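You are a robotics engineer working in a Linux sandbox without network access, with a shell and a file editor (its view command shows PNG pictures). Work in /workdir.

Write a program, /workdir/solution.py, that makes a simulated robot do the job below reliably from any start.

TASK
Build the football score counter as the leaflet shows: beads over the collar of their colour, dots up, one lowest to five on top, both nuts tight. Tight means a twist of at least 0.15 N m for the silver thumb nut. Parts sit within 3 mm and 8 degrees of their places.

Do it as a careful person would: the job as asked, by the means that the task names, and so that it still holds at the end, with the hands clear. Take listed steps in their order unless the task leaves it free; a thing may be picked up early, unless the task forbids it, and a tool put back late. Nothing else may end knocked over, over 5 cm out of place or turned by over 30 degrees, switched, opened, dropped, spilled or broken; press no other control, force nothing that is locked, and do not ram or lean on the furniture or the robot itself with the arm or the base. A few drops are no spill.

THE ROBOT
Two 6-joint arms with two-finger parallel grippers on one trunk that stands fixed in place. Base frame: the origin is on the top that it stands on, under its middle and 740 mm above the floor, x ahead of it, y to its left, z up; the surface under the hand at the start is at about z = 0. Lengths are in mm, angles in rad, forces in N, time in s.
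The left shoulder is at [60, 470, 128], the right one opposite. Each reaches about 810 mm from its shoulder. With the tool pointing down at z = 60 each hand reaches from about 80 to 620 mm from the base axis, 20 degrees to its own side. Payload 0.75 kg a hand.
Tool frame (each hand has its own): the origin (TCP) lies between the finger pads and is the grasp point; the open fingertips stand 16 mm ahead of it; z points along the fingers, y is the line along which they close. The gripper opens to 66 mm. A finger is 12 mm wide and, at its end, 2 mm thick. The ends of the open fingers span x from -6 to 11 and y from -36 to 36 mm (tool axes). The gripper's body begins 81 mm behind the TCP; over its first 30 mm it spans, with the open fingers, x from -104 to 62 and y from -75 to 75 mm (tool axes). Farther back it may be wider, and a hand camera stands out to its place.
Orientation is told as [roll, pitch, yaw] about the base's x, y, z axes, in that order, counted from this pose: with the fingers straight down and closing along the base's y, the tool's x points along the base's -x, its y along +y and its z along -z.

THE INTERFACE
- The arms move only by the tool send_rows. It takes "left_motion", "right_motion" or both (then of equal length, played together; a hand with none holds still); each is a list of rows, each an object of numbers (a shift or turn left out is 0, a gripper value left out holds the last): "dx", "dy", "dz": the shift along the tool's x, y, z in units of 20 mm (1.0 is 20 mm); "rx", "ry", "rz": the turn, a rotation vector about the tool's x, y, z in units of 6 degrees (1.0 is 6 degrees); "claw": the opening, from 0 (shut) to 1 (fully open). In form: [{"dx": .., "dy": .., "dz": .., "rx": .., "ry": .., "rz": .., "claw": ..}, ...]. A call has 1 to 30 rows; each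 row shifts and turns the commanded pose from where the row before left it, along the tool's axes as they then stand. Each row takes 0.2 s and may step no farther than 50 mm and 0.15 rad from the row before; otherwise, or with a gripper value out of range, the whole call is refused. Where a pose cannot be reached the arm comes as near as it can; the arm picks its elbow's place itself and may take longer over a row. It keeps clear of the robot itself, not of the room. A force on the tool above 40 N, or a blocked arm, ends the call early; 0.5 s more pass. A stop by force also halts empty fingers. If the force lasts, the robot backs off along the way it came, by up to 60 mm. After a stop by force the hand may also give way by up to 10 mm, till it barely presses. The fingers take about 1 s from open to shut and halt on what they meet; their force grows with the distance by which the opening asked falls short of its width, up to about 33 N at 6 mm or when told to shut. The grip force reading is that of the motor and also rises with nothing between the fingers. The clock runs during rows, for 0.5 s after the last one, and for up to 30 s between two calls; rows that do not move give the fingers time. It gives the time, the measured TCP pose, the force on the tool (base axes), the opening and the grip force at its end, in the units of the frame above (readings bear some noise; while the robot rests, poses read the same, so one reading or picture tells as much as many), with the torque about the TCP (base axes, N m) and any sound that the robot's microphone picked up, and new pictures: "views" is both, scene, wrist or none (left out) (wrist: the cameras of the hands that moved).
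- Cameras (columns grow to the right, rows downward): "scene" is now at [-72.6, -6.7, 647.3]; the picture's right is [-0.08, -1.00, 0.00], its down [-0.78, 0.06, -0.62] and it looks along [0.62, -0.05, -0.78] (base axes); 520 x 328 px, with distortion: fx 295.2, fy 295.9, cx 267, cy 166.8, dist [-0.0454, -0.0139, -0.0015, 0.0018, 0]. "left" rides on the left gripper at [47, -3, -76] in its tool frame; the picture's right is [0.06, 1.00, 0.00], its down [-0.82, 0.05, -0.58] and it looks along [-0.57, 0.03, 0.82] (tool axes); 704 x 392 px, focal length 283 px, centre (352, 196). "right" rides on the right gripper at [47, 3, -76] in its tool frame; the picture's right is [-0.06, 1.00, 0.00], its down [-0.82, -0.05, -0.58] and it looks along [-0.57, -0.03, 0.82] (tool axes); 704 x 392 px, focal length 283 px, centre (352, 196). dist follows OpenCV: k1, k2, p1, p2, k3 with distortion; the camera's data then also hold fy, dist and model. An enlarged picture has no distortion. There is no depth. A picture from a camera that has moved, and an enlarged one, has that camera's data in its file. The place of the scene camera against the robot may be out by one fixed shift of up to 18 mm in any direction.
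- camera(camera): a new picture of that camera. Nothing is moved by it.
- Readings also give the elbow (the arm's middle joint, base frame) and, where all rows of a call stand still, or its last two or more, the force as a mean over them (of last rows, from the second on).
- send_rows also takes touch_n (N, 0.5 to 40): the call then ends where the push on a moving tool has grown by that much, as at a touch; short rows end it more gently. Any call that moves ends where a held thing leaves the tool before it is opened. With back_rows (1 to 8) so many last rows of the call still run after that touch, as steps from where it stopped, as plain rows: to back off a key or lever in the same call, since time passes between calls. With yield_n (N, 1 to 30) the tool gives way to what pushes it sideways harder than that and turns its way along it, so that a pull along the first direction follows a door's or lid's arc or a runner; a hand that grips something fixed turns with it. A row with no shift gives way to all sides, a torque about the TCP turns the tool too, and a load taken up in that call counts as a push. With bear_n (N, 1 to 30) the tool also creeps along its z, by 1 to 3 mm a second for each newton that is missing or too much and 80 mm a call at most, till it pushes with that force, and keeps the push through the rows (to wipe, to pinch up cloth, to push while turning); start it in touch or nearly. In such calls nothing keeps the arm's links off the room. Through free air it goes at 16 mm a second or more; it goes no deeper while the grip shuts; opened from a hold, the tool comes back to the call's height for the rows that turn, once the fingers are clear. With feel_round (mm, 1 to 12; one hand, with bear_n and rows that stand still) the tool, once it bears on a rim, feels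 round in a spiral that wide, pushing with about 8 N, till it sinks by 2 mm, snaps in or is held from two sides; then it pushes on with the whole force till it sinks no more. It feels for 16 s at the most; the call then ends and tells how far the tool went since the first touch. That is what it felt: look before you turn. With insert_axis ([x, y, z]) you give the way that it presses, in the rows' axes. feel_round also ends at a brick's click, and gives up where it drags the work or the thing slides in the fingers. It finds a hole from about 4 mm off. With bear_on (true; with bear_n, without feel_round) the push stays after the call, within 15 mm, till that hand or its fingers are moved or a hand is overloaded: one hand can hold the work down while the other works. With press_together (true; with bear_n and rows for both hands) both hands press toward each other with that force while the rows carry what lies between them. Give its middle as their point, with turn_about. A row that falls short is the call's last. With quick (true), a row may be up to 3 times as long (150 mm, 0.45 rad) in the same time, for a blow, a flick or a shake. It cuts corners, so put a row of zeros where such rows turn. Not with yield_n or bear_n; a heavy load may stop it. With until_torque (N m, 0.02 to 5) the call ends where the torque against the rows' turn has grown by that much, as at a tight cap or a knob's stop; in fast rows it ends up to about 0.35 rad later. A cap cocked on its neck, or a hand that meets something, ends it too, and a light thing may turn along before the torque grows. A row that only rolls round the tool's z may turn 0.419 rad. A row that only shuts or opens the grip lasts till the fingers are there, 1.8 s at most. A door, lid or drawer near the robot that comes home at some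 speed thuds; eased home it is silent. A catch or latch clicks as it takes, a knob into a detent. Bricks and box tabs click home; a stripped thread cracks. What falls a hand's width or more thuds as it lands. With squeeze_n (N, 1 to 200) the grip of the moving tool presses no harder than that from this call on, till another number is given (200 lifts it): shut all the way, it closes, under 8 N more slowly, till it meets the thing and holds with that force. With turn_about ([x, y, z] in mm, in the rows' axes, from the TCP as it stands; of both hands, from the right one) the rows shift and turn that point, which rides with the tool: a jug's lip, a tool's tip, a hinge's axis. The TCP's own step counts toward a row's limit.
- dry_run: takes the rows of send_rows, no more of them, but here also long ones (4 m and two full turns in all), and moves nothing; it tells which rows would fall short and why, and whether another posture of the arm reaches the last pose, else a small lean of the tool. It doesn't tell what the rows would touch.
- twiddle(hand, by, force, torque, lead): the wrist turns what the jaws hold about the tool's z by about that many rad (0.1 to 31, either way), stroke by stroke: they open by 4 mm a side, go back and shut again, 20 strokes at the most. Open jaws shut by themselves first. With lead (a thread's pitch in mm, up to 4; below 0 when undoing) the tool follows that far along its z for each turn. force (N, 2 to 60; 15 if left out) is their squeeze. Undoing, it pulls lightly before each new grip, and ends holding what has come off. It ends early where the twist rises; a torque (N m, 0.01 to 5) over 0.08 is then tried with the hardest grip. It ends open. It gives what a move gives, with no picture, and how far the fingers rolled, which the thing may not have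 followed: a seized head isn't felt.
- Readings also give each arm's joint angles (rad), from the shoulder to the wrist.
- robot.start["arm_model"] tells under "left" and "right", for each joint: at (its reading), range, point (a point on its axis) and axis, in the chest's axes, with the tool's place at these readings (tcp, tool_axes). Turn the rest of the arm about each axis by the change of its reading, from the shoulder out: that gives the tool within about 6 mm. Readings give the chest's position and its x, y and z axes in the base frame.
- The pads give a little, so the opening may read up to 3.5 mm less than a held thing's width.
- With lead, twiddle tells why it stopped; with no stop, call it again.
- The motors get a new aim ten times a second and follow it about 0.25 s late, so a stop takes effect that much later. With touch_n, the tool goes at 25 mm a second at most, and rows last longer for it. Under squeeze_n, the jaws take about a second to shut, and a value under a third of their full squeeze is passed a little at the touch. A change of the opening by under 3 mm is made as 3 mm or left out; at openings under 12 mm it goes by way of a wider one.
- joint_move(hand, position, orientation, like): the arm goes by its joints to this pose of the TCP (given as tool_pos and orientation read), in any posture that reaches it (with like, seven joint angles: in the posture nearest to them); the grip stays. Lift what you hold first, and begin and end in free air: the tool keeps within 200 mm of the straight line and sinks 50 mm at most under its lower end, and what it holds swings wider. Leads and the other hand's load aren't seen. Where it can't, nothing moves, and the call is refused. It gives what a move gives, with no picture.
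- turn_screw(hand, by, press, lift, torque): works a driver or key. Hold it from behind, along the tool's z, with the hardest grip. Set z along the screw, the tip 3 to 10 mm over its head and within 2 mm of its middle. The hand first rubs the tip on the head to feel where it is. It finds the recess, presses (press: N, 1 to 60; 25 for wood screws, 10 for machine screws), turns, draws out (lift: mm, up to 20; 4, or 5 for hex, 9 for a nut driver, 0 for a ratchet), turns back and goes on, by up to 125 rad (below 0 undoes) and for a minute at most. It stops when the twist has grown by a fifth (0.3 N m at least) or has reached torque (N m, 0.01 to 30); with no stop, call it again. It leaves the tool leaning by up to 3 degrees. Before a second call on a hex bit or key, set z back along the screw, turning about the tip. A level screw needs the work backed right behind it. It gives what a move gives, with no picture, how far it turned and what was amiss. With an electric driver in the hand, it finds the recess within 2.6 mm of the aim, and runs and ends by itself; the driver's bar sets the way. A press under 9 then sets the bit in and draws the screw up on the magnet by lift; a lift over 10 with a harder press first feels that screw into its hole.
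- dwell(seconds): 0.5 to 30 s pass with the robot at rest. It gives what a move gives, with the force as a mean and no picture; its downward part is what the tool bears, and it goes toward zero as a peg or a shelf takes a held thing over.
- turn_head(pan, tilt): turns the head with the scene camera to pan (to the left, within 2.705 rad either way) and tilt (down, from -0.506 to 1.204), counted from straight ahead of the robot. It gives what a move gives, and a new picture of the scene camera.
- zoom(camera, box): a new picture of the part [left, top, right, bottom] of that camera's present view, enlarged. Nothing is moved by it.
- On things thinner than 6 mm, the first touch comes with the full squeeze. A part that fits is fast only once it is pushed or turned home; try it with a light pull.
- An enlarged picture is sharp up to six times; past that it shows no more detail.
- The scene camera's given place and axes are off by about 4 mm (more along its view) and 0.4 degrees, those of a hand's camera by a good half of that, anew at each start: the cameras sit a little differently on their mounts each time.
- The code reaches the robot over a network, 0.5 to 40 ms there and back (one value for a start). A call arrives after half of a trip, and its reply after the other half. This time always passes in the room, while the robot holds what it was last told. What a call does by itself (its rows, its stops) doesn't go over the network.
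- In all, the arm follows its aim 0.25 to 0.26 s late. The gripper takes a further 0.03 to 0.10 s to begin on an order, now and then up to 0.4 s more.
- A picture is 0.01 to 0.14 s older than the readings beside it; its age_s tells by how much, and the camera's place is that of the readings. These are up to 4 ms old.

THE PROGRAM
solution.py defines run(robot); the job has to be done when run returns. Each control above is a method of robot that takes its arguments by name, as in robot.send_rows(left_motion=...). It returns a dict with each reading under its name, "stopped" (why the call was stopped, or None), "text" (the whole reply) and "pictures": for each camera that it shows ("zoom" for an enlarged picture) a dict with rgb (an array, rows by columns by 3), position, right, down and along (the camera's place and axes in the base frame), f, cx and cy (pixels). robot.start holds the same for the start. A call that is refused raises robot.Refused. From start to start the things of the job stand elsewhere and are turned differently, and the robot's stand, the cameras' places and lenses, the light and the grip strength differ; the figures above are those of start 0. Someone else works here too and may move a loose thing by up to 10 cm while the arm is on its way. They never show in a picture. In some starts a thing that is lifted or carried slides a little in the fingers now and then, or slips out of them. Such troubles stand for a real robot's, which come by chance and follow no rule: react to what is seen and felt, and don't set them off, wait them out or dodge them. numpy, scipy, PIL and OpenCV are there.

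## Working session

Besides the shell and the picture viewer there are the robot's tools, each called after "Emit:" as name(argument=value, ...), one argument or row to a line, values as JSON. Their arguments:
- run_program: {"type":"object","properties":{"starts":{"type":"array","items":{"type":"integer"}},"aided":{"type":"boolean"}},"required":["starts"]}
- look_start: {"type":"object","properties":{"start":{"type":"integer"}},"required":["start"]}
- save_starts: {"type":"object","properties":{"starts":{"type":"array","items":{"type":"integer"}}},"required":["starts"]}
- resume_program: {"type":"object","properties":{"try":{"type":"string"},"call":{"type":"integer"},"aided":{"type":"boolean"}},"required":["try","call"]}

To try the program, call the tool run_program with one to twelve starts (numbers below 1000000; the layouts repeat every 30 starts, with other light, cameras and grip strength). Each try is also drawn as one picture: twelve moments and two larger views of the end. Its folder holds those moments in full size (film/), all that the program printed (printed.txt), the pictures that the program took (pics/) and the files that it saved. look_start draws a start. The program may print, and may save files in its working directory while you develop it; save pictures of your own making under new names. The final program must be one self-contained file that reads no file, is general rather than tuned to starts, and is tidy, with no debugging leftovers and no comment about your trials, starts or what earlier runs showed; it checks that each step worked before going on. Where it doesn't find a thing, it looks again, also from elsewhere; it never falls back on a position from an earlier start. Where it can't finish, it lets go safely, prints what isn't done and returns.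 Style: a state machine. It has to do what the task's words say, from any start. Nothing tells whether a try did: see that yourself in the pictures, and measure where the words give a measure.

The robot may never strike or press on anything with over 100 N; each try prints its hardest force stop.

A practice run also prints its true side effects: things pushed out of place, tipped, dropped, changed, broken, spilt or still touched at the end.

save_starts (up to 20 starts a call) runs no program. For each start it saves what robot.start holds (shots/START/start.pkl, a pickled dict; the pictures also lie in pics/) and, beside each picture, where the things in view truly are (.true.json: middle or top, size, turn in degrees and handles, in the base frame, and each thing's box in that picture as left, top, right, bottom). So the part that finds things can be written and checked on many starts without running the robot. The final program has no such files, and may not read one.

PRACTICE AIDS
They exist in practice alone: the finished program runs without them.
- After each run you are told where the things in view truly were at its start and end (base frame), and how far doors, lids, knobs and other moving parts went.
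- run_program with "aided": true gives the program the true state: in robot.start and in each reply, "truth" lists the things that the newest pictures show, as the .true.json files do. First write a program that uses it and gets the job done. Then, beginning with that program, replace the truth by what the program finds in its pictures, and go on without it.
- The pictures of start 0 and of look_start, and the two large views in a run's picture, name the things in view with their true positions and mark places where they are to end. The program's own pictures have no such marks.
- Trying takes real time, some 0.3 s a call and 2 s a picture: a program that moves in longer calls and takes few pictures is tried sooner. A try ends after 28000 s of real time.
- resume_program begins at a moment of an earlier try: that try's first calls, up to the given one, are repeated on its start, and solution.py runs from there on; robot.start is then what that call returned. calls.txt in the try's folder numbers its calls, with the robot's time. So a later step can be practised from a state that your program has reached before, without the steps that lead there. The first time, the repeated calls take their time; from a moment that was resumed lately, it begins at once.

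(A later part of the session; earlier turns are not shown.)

```bash
cd /workdir && wc -l src/*.py && cat build.py
```

```text
    94 src/a_geometry.py
   276 src/b_edges.py
   114 src/c_shapes.py
   335 src/d_arm.py
   150 src/e_room.py
   110 src/f_foot.py
   131 src/g_parts.py
   193 src/h_survey.py
   349 src/i_plans.py
   149 src/j_skills.py
   437 src/k_job.py
  2338 total
"""usage: build.py [dev script ...]; with none, the final program (DEV lines stripped)"""
import glob,sys,re
text=''.join(open(f).read().rstrip('\n')+'\n\n' for f in sorted(glob.glob('/workdir/src/*.py'))).rstrip('\n')+'\n'
if len(sys.argv)>1:
    for f in [a for a in sys.argv[1:] if a!='dev']: text+='\n\n'+open(f).read()
else:
    text=''.join(l for l in text.splitlines(True) if not l.rstrip().endswith('# DEV'))
compile(text,'solution.py','exec')
open('/workdir/solution.py','w').write(text); print(text.count('\n'),'lines')
```

```bash
cd /workdir && cat src/a_geometry.py src/c_shapes.py src/d_arm.py
```

```text
import collections
import contextlib
import copy
import enum
import functools
import itertools

import cv2
import numpy as np
from scipy import ndimage
from scipy.optimize import least_squares
from scipy.spatial.transform import Rotation

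cv2.setNumThreads(1)
np.set_printoptions(precision=2, suppress=True, linewidth=200)  # DEV
def log(*a, loud=False):  # DEV
    t = ' '.join('%.2f' % x if isinstance(x, (float, np.floating)) else str(x) for x in a)  # DEV
    open('log.txt', 'a').write(t + '\n')  # DEV
    if loud: print(t)  # DEV

# ---------------------------------------------------------------- geometry

X_AXIS, Y_AXIS, UP = np.eye(3)
TOOL_DOWN = np.diag([-1.0, 1.0, -1.0])
RAD = np.pi / 180


def norm(v):
    return float(np.linalg.norm(v))


def unit(v):
    v = np.asarray(v, float)
    return v / np.maximum(np.linalg.norm(v, axis=-1, keepdims=True), 1e-12)


def rot(vector):
    return cv2.Rodrigues(np.asarray(vector, float).reshape(3))[0]


def rotvec(matrix):
    return Rotation.from_matrix(matrix).as_rotvec()


def pose(rotation=None, position=(0, 0, 0)):
    m = np.eye(4)
    if rotation is not None:
        m[:3, :3] = rotation
    m[:3, 3] = position
    return m


def inv(m):
    return pose(m[:3, :3].T, -m[:3, :3].T @ m[:3, 3])


def apply(m, points):
    return np.asarray(points, float) @ m[:3, :3].T + m[:3, 3]


def shifted(m, by):
    return pose(m[:3, :3], m[:3, 3] + by)


def nudged(m, step):
    """The pose shifted by step[:3] and turned by step[3:] about its own origin (outer axes)."""
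    return pose(rot(step[3:]) @ m[:3, :3], m[:3, 3] + step[:3])


def gap(a, b):
    """The step that nudges pose a onto pose b."""
    return np.r_[b[:3, 3] - a[:3, 3], rotvec(b[:3, :3] @ a[:3, :3].T)]


def angle(a, b):
    return float(np.arccos(np.clip(unit(a) @ unit(b), -1, 1)))


def swing(a, b):
    """The smallest rotation that takes direction a to direction b."""
    axis = np.cross(a, b)
    if norm(axis) < 1e-9:
        axis = np.cross(a, [0.6, 0.8, 0.0])
    return rot(unit(axis) * angle(a, b))


def heading(yaw):
    return np.array([np.cos(yaw), np.sin(yaw), 0.0])


def around(count):
    """Level unit vectors, evenly spread."""
    a = (np.arange(count) + 0.5) * 2 * np.pi / count
    return np.stack([np.cos(a), np.sin(a), 0 * a], 1)

# ---------------------------------------------------------------- the shapes of the parts

# The foot's frame lies on the table under its middle; x points from the red rod to the blue one.
FOOT_HALF, FOOT_HEIGHT = np.array([60.0, 41.0]), 19.7
COLLAR_RADIUS, COLLAR_TOP, PILE_BASE = 22.17, 23.5, 25.0
RODS = {"red": np.array([-32.0, 0, 0]), "blue": np.array([32.0, 0, 0])}
ROD_RADIUS, SHOULDER, THREAD_RADIUS, ROD_TOP = 4.96, 164.4, 3.0, 187.0
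BEAD_RADIUS, BEAD_HEIGHT = 16.0, 18.0
BAR_HALF = np.array([60.0, 18.0, 7.0])
BAR_TOP = SHOULDER + 2 * BAR_HALF[2]
NUT_RADIUS, NUT_HEIGHT = 14.3, 19.0


def foot_shape(eye, stacks, barred, nuts, tips):
    """Edges of the foot with the beads, the bar and the nuts that it carries; without `tips`, of its base alone."""
    edges = Edges()
    for axis, side in itertools.product((0, 1), (-1, 1)):
        out, along = side * np.eye(3)[axis], np.eye(3)[1 - axis] * (FOOT_HALF[1 - axis] - 4)
        beyond = eye @ out - FOOT_HALF[axis]
        if beyond < 0 or beyond > 0.5 * eye[2]:
            middle = out * FOOT_HALF[axis] + UP * (FOOT_HEIGHT - 0.2 if beyond < 0 else 2.35)
            edges.line(middle - along, middle + along, out, int(FOOT_HALF[1 - axis] / 2), ANY, "box")
    piles = {colour: PILE_BASE + count * BEAD_HEIGHT for colour, count in stacks.items()}
    for colour, rod in RODS.items():
        edges.circle(rod + UP * COLLAR_TOP, COLLAR_RADIUS, 48, RED if colour == "red" else BLUE, "collar")
        if tips:
            edges.flanks(eye, rod, ROD_RADIUS, max(60, piles[colour] + 4), SHOULDER - 2, 24, ANY, "rod")
        if tips and colour not in nuts:
            bare = BAR_TOP if barred else SHOULDER
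            edges.flanks(eye, rod, THREAD_RADIUS, bare + 1.5, ROD_TOP - 2, 8 if barred else 12, ANY, "tip")
            edges.circle(rod + UP * SHOULDER, ROD_RADIUS, 24, ANY, "shoulder")
            edges.circle(rod + UP * (ROD_TOP - 1.29), 2.9, 20, ANY, "tip", lambda out, _: out @ (eye - rod) < 0)
            edges.circle(rod + UP * ROD_TOP, 1.98, 16, ANY, "tip")

    def in_sight(points, groups):
        seen = np.ones(len(points), bool)
        for colour, rod in RODS.items():
            own = np.linalg.norm((points - rod)[:, :2], axis=1) < 5.5
            seen &= own | ~behind_cylinder(eye, points, rod, ROD_RADIUS + 1, 0, ROD_TOP)
            seen &= (groups != "shoulder") | ~behind_cylinder(eye, points, rod, 3.3, SHOULDER, ROD_TOP)
            if stacks[colour]:
                seen &= ~behind_cylinder(eye, points, rod, BEAD_RADIUS + 1.5, COLLAR_TOP, piles[colour])
            if colour in nuts:
                seen &= ~behind_cylinder(eye, points, rod, NUT_RADIUS + 1, BAR_TOP, BAR_TOP + NUT_HEIGHT)
        for level in SHOULDER + BAR_HALF[2] * np.arange(3) if barred else ():
            crossing = points + (eye - points) * (level - points[:, 2:]) / (eye[2] - points[:, 2:])
            seen &= (points[:, 2] > level) | np.any(np.abs(crossing[:, :2]) > BAR_HALF[:2] + 2, 1)
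        return seen

    return edges.done(in_sight)


# The frames of the loose parts lie in their middles, with z toward the dots or the nut's head.
BEAD_CORNERS = np.concatenate([radius * around(64) + side * level * UP for side in (-1, 1)
                               for radius, level in ((BEAD_RADIUS, 7.0), (15.52, 7.8), (14.6, 9.0))])
BORE_RADIUS, DOT_RING, DOT_RADIUS = 5.63, 10.53, 2.73
NUT_CORE, NUT_RIB, NUT_NECK, BOSS_RADIUS = 13.63, 0.7, -2.76, 7.33


def bead_shape(eye, colour, dots=0):
    edges, side = Edges(), unit(eye)[2]
    edges.outline(eye, BEAD_CORNERS, 72, RED if colour == "red" else BLUE, "outline")
    if abs(side) > 0.25:
        edges.circle(np.sign(side) * 8.35 * UP, BORE_RADIUS, 32, ANY, "hole", lambda out, _: out @ unit(eye) < 0.55)
    for k in range(dots if side > 0.25 else 0):
        edges.circle(DOT_RING * heading(2 * np.pi * k / dots) + 9.23 * UP, DOT_RADIUS, 14, DARKER, "dots")
    return edges.done()


def nut_shape(eye, ribs=False):
    """Edges of a nut: with `ribs` exact, else smooth and with the streaks that the ribs mirror."""
    edges, side = Edges(), unit(eye)[2]
    top, neck, bottom, boss, core = NUT_HEIGHT / 2, NUT_NECK, -NUT_HEIGHT / 2, BOSS_RADIUS, NUT_CORE
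    marks = [(0, 1, 0), (0.25, 0.5, -0.6), (0.5, 0, 0), (0.75, 0.5, 0.6)] if ribs else [(0, 0.3, 0), (0.5, 0.3, 0)]
    for level, way in ((top, 1), (neck, -1)):
        facing = way * (eye[2] - level) > 0
        for phase, height, slope in marks:
            out = around(24) @ spin(2, (phase - 0.5) * np.pi / 12).T
            points = (core + height * NUT_RIB) * out + (level - way * (0.55 if height else 0.15)) * UP
            edges.add(points, unit(np.cross(UP, out) + slope * out), out, ANY, "rim" if facing else "wall",
                      None if facing else ((eye - points) * out).sum(1) > 0)
    if abs(side) < 0.95:
        edges.flanks(eye, 0 * UP, core + 0.8 * NUT_RIB, neck + 0.5, top - 0.5, int(7 - 5 * side ** 2), ANY, "wall")
        edges.flanks(eye, 0 * UP, boss, bottom + 0.5, neck - 0.5, 4, ANY, "boss")
    edges.circle(bottom * UP, boss - 0.2, 32, ANY, "boss",
                 lambda out, points: (eye[2] < bottom) | (((eye - points) * out).sum(1) > 0))
    if abs(side) > 0.2:
        edges.circle((top - 0.4 if side > 0 else bottom + 1) * UP, 3.37, 32, LIGHTER, "hole")
    if not ribs:
        out = around(24)
        edges.add(core * out + (neck + top) / 2 * UP, UP, out, ANY, "streaks", out @ unit(eye) > 0.4)
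        if abs(side) > 0.4:
            edges.add(10.5 * out + (top if side > 0 else neck) * UP, out, np.cross(UP, out), ANY, "streaks")

    def in_sight(points, groups):
        return np.where(groups == "boss", ~behind_cylinder(eye, points, 0 * UP, NUT_RADIUS, neck, top),
                        (groups == "hole") | ~behind_cylinder(eye, points, 0 * UP, boss, bottom, neck))

    return edges.done(in_sight)


def bar_shape(eye):
    edges, half = Edges(), BAR_HALF - 0.22
    for axis, a, b in itertools.product(range(3), (-1, 1), (-1, 1)):
        along, first, second = np.roll(np.eye(3), -axis, 0) * [[1], [a], [b]]
        middle = (first + second) * half
        facing = [(eye - middle) @ normal > 0 for normal in (first, second)]
        if any(facing):
            edges.line(middle - along * (half - 1.5), middle + along * (half - 1.5), second if facing[0] else first,
                       int(half[axis] / 3) + 1, ANY, "crease" if all(facing) else "outline")
    for rod in RODS.values() if abs(unit(eye)[2]) > 0.3 else ():
        edges.circle(rod + np.sign(eye[2]) * 6.5 * UP, 3.7, 16, LIGHTER, "hole")
    return edges.done()

# ---------------------------------------------------------------- the arms

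JOINTS = [0, 1, 3, 4, 5, 6]
FULL_OPENING = 66.0
# A joint hangs off its aim by SAG for each N m of load, and friction holds it back by TRAIL (rad).
SAG = np.array([0, 4.3, 1.5, 0, 0, 0]) / 1000
TRAIL, TRAIL_GROWTH = np.array([[2.5, 10, 7.5, 2.5, 3.5, 3.3], [0, 1.8, 0, 0, 0, 0]]) / 1000
RUN_UP = np.array([13, 52, 30, 18, 22, 18]) / 1000
# What the readings do not tell: joint offsets, give under load (rad per N m), the camera's mount.
OFFSETS, GIVE, MOUNT = slice(0, 6), slice(6, 12), slice(12, 18)
FAULTS_MEAN = np.r_[np.zeros(6), np.array([0, 0.15, 0.2, 0.5, 0.5, 0]) * RAD, np.zeros(6)]
FAULTS_SPREAD = np.r_[np.array([1, 1, 1, 2, 2, 2, 1e-3, 0.08, 0.1, 0.25, 0.25, 1e-3]) * RAD,
                      np.full(3, 2.5), np.full(3, 0.25 * RAD)]


class Trouble(Exception):
    """A step did not work out."""


class Blocked(Trouble):
    """A move was not begun, since there is no way for it."""


def spin(axis, angles):
    """Rotations about the x, y or z axis (0, 1 or 2) for an array of angles."""
    i, j = (axis + 1) % 3, (axis + 2) % 3
    m = np.zeros(np.shape(angles) + (3, 3))
    m[..., axis, axis] = 1
    m[..., i, i] = m[..., j, j] = np.cos(angles)
    m[..., j, i] = np.sin(angles)
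    m[..., i, j] = -m[..., j, i]
    return m


class Linkage:
    """The kinematics of one arm; all methods take arrays of postures or poses."""

    def __init__(self, model, chest):
        point = np.array(model["point"]) + chest
        side = np.sign(model["axis"][0][2])
        self.signs = np.array([side, 1, 1, side, 1, side])
        self.shoulder, upper = point[1], point[3] - point[1]
        self.upper, self.fore = norm(upper), norm(point[5] - point[3])
        self.hand = norm(np.array(model["tcp"]) + chest - point[5])
        self.bend = np.arctan2(upper @ heading(side * model["at"][0]), upper[2]) - model["at"][1]
        self.limits = np.array(model["range"])[JOINTS].T + [[0.12], [-0.12]]
        self.limits[0, 2], self.limits[0, 4] = self.bend + 0.3, 0.25    # clear of the singular postures
        self.limits[:, 0] = -1.28, 1.28    # clear of the trunk

    def links(self, q):
        """Poses of the upper arm (at the shoulder), the forearm (at the elbow) and the tool."""
        q = np.moveaxis(np.asarray(q, float), -1, 0)
        frames = np.zeros((3,) + q.shape[1:] + (4, 4))
        frames[..., 3, 3] = 1
        upper, fore, tool = frames
        swivel = spin(2, q[0])
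        upper[..., :3, :3] = swivel @ spin(1, q[1] + self.bend)
        fore[..., :3, :3] = swivel @ spin(1, q[1] + q[2]) @ spin(2, q[3])
        tool[..., :3, :3] = fore[..., :3, :3] @ spin(1, q[4]) @ spin(2, q[5])
        upper[..., :3, 3] = self.shoulder
        fore[..., :3, 3] = self.shoulder + self.upper * upper[..., :3, 2]
        tool[..., :3, 3] = fore[..., :3, 3] + self.fore * fore[..., :3, 2] + self.hand * tool[..., :3, 2]
        return upper, fore, tool

    def tool(self, q):
        return self.links(q)[2]

    def posture(self, tools):
        """Joint angles with the elbow up; a pose out of reach comes out with the arm straight."""
        tools = np.asarray(tools, float)
        x, y, z = np.moveaxis(tools[..., :3, 3] - self.hand * tools[..., :3, 2] - self.shoulder, -1, 0)
        cos = (x * x + y * y + z * z - self.upper ** 2 - self.fore ** 2) / (2 * self.upper * self.fore)
        elbow = np.arccos(np.clip(cos, -1, 1))
        lean = np.arctan2(np.hypot(x, y), z) - np.arctan2(self.fore * np.sin(elbow),
                                                          self.upper + self.fore * np.cos(elbow))
        swivel = np.arctan2(y, x)
        m = np.swapaxes(spin(2, swivel) @ spin(1, lean + elbow), -1, -2) @ tools[..., :3, :3]
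        return np.stack([swivel, lean - self.bend, elbow + self.bend, np.arctan2(m[..., 1, 2], m[..., 0, 2]),
                         np.arccos(np.clip(m[..., 2, 2], -1, 1)), np.arctan2(m[..., 2, 1], -m[..., 2, 0])], -1)

    def allows(self, q, spare=0.0):
        return np.all((q >= self.limits[0] + spare) & (q <= self.limits[1] - spare), -1) & (np.abs(q[..., 3]) < 1.7)

    def loads(self, q):
        """Rough torques (N m) of the arm's weight about its joints."""
        upper, fore, tool = self.links(q)
        elbow = fore[..., :3, 3]
        wrist = elbow + self.fore * fore[..., :3, 2]
        hand = tool[..., :3, 3] - 10 * tool[..., :3, 0] - 120 * tool[..., :3, 2]

        def torque(axis, pivot, *masses):
            return sum((axis * np.cross(at - pivot, -0.00981 * kg * UP)).sum(-1) for kg, at in masses)

        outer = [(0.7, (elbow + wrist) / 2), (0.8, hand)]
        shoulder = torque(upper[..., :3, 1], self.shoulder, (0.8, (self.shoulder + elbow) / 2), *outer)
        return np.stack([0 * shoulder, shoulder, torque(upper[..., :3, 1], elbow, *outer),
                         torque(fore[..., :3, 2], wrist, outer[1]), torque(fore[..., :3, 1], wrist, outer[1]),
                         0 * shoulder], -1)

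    def jacobian(self, q, point):
        """Shift of a point of the tool, and turn of the tool, for a change of each joint."""
        here = self.tool(q) @ pose(None, point)
        return np.stack([gap(here, m @ pose(None, point)) for m in self.tool(q + 1e-5 * np.eye(6))], 1) / 1e-5


class Arm:
    """One arm. Postures and poses are true ones, that is, corrected by the faults found so far."""

    def __init__(self, robot, name, readings):
        self.robot, self.name, self.readings = robot, name, readings
        self.linkage = Linkage(robot.start["arm_model"][name], np.round(robot.start["chest position"]))
        self.faults = FAULTS_MEAN.copy()
        self.aim = self.read_tool()
        self.lens = inv(self.aim) @ shot_pose(robot.start["pictures"][name])
        self.synced = False
        self.pulling = np.zeros(6)    # the way each joint was last drawn
        self.part, self.hold = None, None    # what it holds, and that part's pose in the tool's frame
        self.way_out = None    # the pose to draw back to while the hand is among things
        self.failed = []    # postures at which the present step went wrong

    def read(self, what):
        return self.readings[f"{self.name}_{what}"]

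    def read_tool(self):
        return pose(Rotation.from_euler("xyz", self.read("orientation")).as_matrix() @ TOOL_DOWN,
                    self.read("tool_pos"))

    def bending(self, q, faults=None):
        faults = self.faults if faults is None else faults
        return faults[OFFSETS] + faults[GIVE] * self.linkage.loads(q)

    def true_posture(self, read_tool, faults=None):
        q = self.linkage.posture(read_tool)
        return q + self.bending(q, faults)

    def as_read(self, q):
        return q - self.bending(q - self.bending(q))

    def mount(self, faults=None):
        """The camera's pose in the tool's frame."""
        return nudged(self.lens, (self.faults if faults is None else faults)[MOUNT])

    @property
    def posture(self):
        return self.true_posture(self.read_tool())

    @property
    def tool(self):
        return self.linkage.tool(self.posture)

    @property
    def opening(self):
        return float(self.read("opening"))

    def note(self, reply):
        if reply.get("heard") or (reply["stopped"] and "torque" not in reply["stopped"]): log("REPLY", reply["time_s"], self.name, reply["stopped"], reply.get("heard"), loud=True)  # DEV
        self.readings.update({key: value for key, value in reply.items() if key != "pictures"})
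        return reply

    def step_to(self, aim):
        """A short move by the joints. It is more exact than rows, and leaves the aim known."""
        self.aim = self.linkage.tool(aim)
        turn = Rotation.from_matrix(self.aim[:3, :3] @ TOOL_DOWN).as_euler("xyz")
        reply = self.robot.joint_move(hand=self.name, position=self.aim[:3, 3].tolist(), orientation=turn.tolist())
        self.synced = not self.note(reply)["stopped"]

    def sync(self):
        """Makes the aim known again after a stop, without moving the arm."""
        if not self.synced:
            self.pulling = np.zeros(6)
            self.step_to(self.lead(self.linkage.posture(self.read_tool()), 0))

    def lead(self, q, way):
        """The aim that draws each joint to q (as read) in the given way; a way of 0 just holds it."""
        loads = self.linkage.loads(q)
        return q - SAG * loads + way * (TRAIL + TRAIL_GROWTH * np.abs(loads))

    def rows_for(self, aims):
        tools = np.concatenate([[self.aim], self.linkage.tool(aims)])
        steps = [inv(a) @ b for a, b in zip(tools, tools[1:])]
        return [dict(zip(("dx", "dy", "dz", "rx", "ry", "rz"),
                         np.r_[step[:3, 3] / 20, rotvec(step[:3, :3]) / (6 * RAD)].tolist())) for step in steps]

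    def accepts(self, path):
        """Whether the robot would follow these postures; only a much folded arm needs asking."""
        path = np.asarray(path)
        if path[:, 2].max() < 2.3:
            return True
        picks = np.linspace(0, len(path) - 1, min(len(path), 30)).round().astype(int)
        rows = self.rows_for(self.lead(self.as_read(path[picks]), 0))
        return "short" not in self.robot.dry_run(**{f"{self.name}_motion": rows})["text"]

    def send(self, aims, claw=None, **options):
        """Sends the motors through these aims. Tells why it stopped early, if it did."""
        for first in range(0, len(aims), 30):
            part = aims[first:first + 30]
            rows = self.rows_for(part)
            if claw is not None:
                rows[0]["claw"] = float(np.clip(claw / FULL_OPENING, 0, 1))
            reply = self.note(self.robot.send_rows(**{f"{self.name}_motion": rows}, **options))
            self.aim = self.linkage.tool(part[-1])
            if reply["stopped"] or "short by" in reply["text"]:
                self.synced = False
                return reply["stopped"] or "it fell short"
        return None

    def follow(self, path, **options):
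        """Goes through these postures, one a row, leading each joint by as much as it trails."""
        self.sync()
        path = self.as_read(np.asarray(path))
        at, ways = self.linkage.posture(self.read_tool()), []
        for q in path:
            moving = np.abs(q - at) > 0.001
            self.pulling = np.where(moving, np.sign(q - at), self.pulling)
            at = np.where(moving, q, at)
            ways.append(0.8 * self.pulling)
        return self.send(self.lead(path, np.array(ways)), **options)

    def glide(self, goal, speed=60.0):
        """Moves the tool straight to a pose (mm/s)."""
        path = self.linkage.posture(straight(self.tool, goal, speed))
        stopped = self.follow(path)
        if stopped:
            raise Trouble(f"the {self.name} hand was stopped: {stopped}")

    def trim(self, goal):
        """Makes up for what a glide has fallen short of its goal by."""
        if norm(gap(self.tool, goal)[:3]) > 1.2:
            wanted, aim = self.as_read(self.linkage.posture(goal)), self.linkage.posture(self.aim)
            short = wanted - self.linkage.posture(self.read_tool())
            turning = (np.sign(short) != self.pulling) & (np.abs(short) > 0.003)
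            aim = np.where(turning, self.lead(wanted, 0.8 * np.sign(short)), aim + short * (np.sign(short) == self.pulling))
            self.pulling = np.where(turning, np.sign(short), self.pulling)
            self.send(np.array([aim, aim]))

    def roll(self, by, step, **options):
        """Turns the hand about its own axis, `step` rad a row. Tells why it stopped early, if it did."""
        self.sync()
        count = int(np.clip(np.ceil(abs(by) / step), 1, 30))
        reply = self.note(self.robot.send_rows(**{f"{self.name}_motion": [{"rz": by / count / (6 * RAD)}] * count}, **options))
        self.aim = self.aim @ pose(spin(2, by))
        self.synced = not reply["stopped"] and "short by" not in reply["text"]
        return reply["stopped"]

    def settle(self, goal, point=(0, 0, 0), aside=0.5, height=1.0, tries=5):
        """Brings a point of the tool to where the pose `goal` has it. Each try comes from above with
        a run-up of all joints, so that friction acts alike and the last miss can be made up for."""
        tip, wanted = pose(None, point), self.linkage.posture(goal)
        way = np.array([1, 1, 1, -1, -1, 1])
        aim = self.lead(self.as_read(wanted), way)
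        for attempt in range(tries + 1):
            miss = gap(self.tool @ tip, goal @ tip)
            done = norm(miss[:2]) < aside and abs(miss[2]) < height and norm(miss[3:]) < 0.9 * RAD
            if done or attempt == tries:
                log('  settle', attempt, done, miss[:3])  # DEV
                return done
            if attempt:
                gain = np.repeat([1.0 if attempt == 1 else 0.7, 0.3], 3)
                aim = aim + np.linalg.solve(self.linkage.jacobian(wanted, point), gain * miss)
            self.step_to(aim - way * RUN_UP)
            self.step_to(aim)
            self.pulling = way

    def grip(self, opening, squeeze=200):
        """Sets the fingers (mm, N), and waits for them."""
        self.sync()
        rows = [{"claw": float(np.clip(opening / FULL_OPENING, 0, 1))}, {}]
        self.synced = not self.note(self.robot.send_rows(**{f"{self.name}_motion": rows}, squeeze_n=squeeze))["stopped"]

    def let_go(self, opening):
        for _ in range(3):
            self.grip(opening)
            if self.opening > opening - 4:
                self.part = None
                return
        raise Trouble(f"the {self.name} fingers do not open")

    def holds(self, part):
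        return abs(self.opening - part.width + 1) < 5

    def look(self, at=None, span=None):
        """A picture of the hand's camera; with `at` and `span`, enlarged round these mm of the room."""
        if at is None:
            shot = self.robot.camera(camera=self.name)["pictures"][self.name]
        else:
            seen = apply(inv(self.tool @ self.mount()), at)
            box = zoom_box(self.robot.start["pictures"][self.name], seen, span)
            shot = self.robot.zoom(camera=self.name, box=box)["pictures"]["zoom"]
        picture = Picture(shot)
        picture.read_tool = picture.pose @ inv(self.lens)
        picture.tool = self.linkage.tool(self.true_posture(picture.read_tool))
        picture.pose = picture.tool @ self.mount()
        self.cover(picture)
        return picture

    def cover(self, picture, part=False):
        """Marks what the fingers, or else the part between them, hide in a picture of the hand's camera."""
        fingers = [finger_points(self.opening, 80, 2.0) * [1, side, 1] for side in (-1, 1)]
        for body in [apply(self.hold, 1.1 * self.part.points())] if part else fingers:
            picture.hidden |= picture.hull(apply(picture.pose @ inv(self.mount()), body), 0.7)


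def zoom_box(shot, seen, span):
    """The part of a camera's view that shows `span` mm from top to bottom round a point of its frame."""
    size = np.array(shot["rgb"].shape[1::-1], float)
    depth = max(seen[2], 1.0)
    box = size * np.clip(shot["f"] * span / depth / size[1], 1 / 6, 1)
    corner = np.clip(shot["f"] * seen[:2] / depth + [shot["cx"], shot["cy"]] - box / 2, 0, size - box)
    return [float(value) for value in np.r_[corner, corner + box]]


def finger_points(opening, pitch, grow=0.0):
    """Points on the finger at the tool's +y side, a wedge that grows toward its root."""
    points = []
    for share in np.linspace(0, 1, int(78 / pitch) + 2):
        wide, thick = 6 + 22 * share + grow, 2.5 + 20 * share + grow
        points += [(x, opening / 2 + y, 16 + grow - 78 * share)
                   for x in np.linspace(-wide, wide, int(2 * wide / pitch) + 2) for y in (-grow, thick)]
    return np.array(points)


def straight(start, goal, speed):
    """Poses for the rows of a straight move that slows down toward its end."""
    step = gap(start, goal)
    rows = int(np.ceil(max(norm(step[:3]) / speed, norm(step[3:]) / 0.4) * 5 * 1.3)) + 1
    return np.array([nudged(start, share * step) for share in eased(rows)])


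def eased(rows):
    """Shares of the way for so many rows, with short steps at both ends."""
    middle = np.arange(rows) + 0.5
    steps = np.minimum(np.minimum(middle / 1.5, (rows - middle) / 2.5), 1)
    return np.cumsum(steps) / steps.sum()
```

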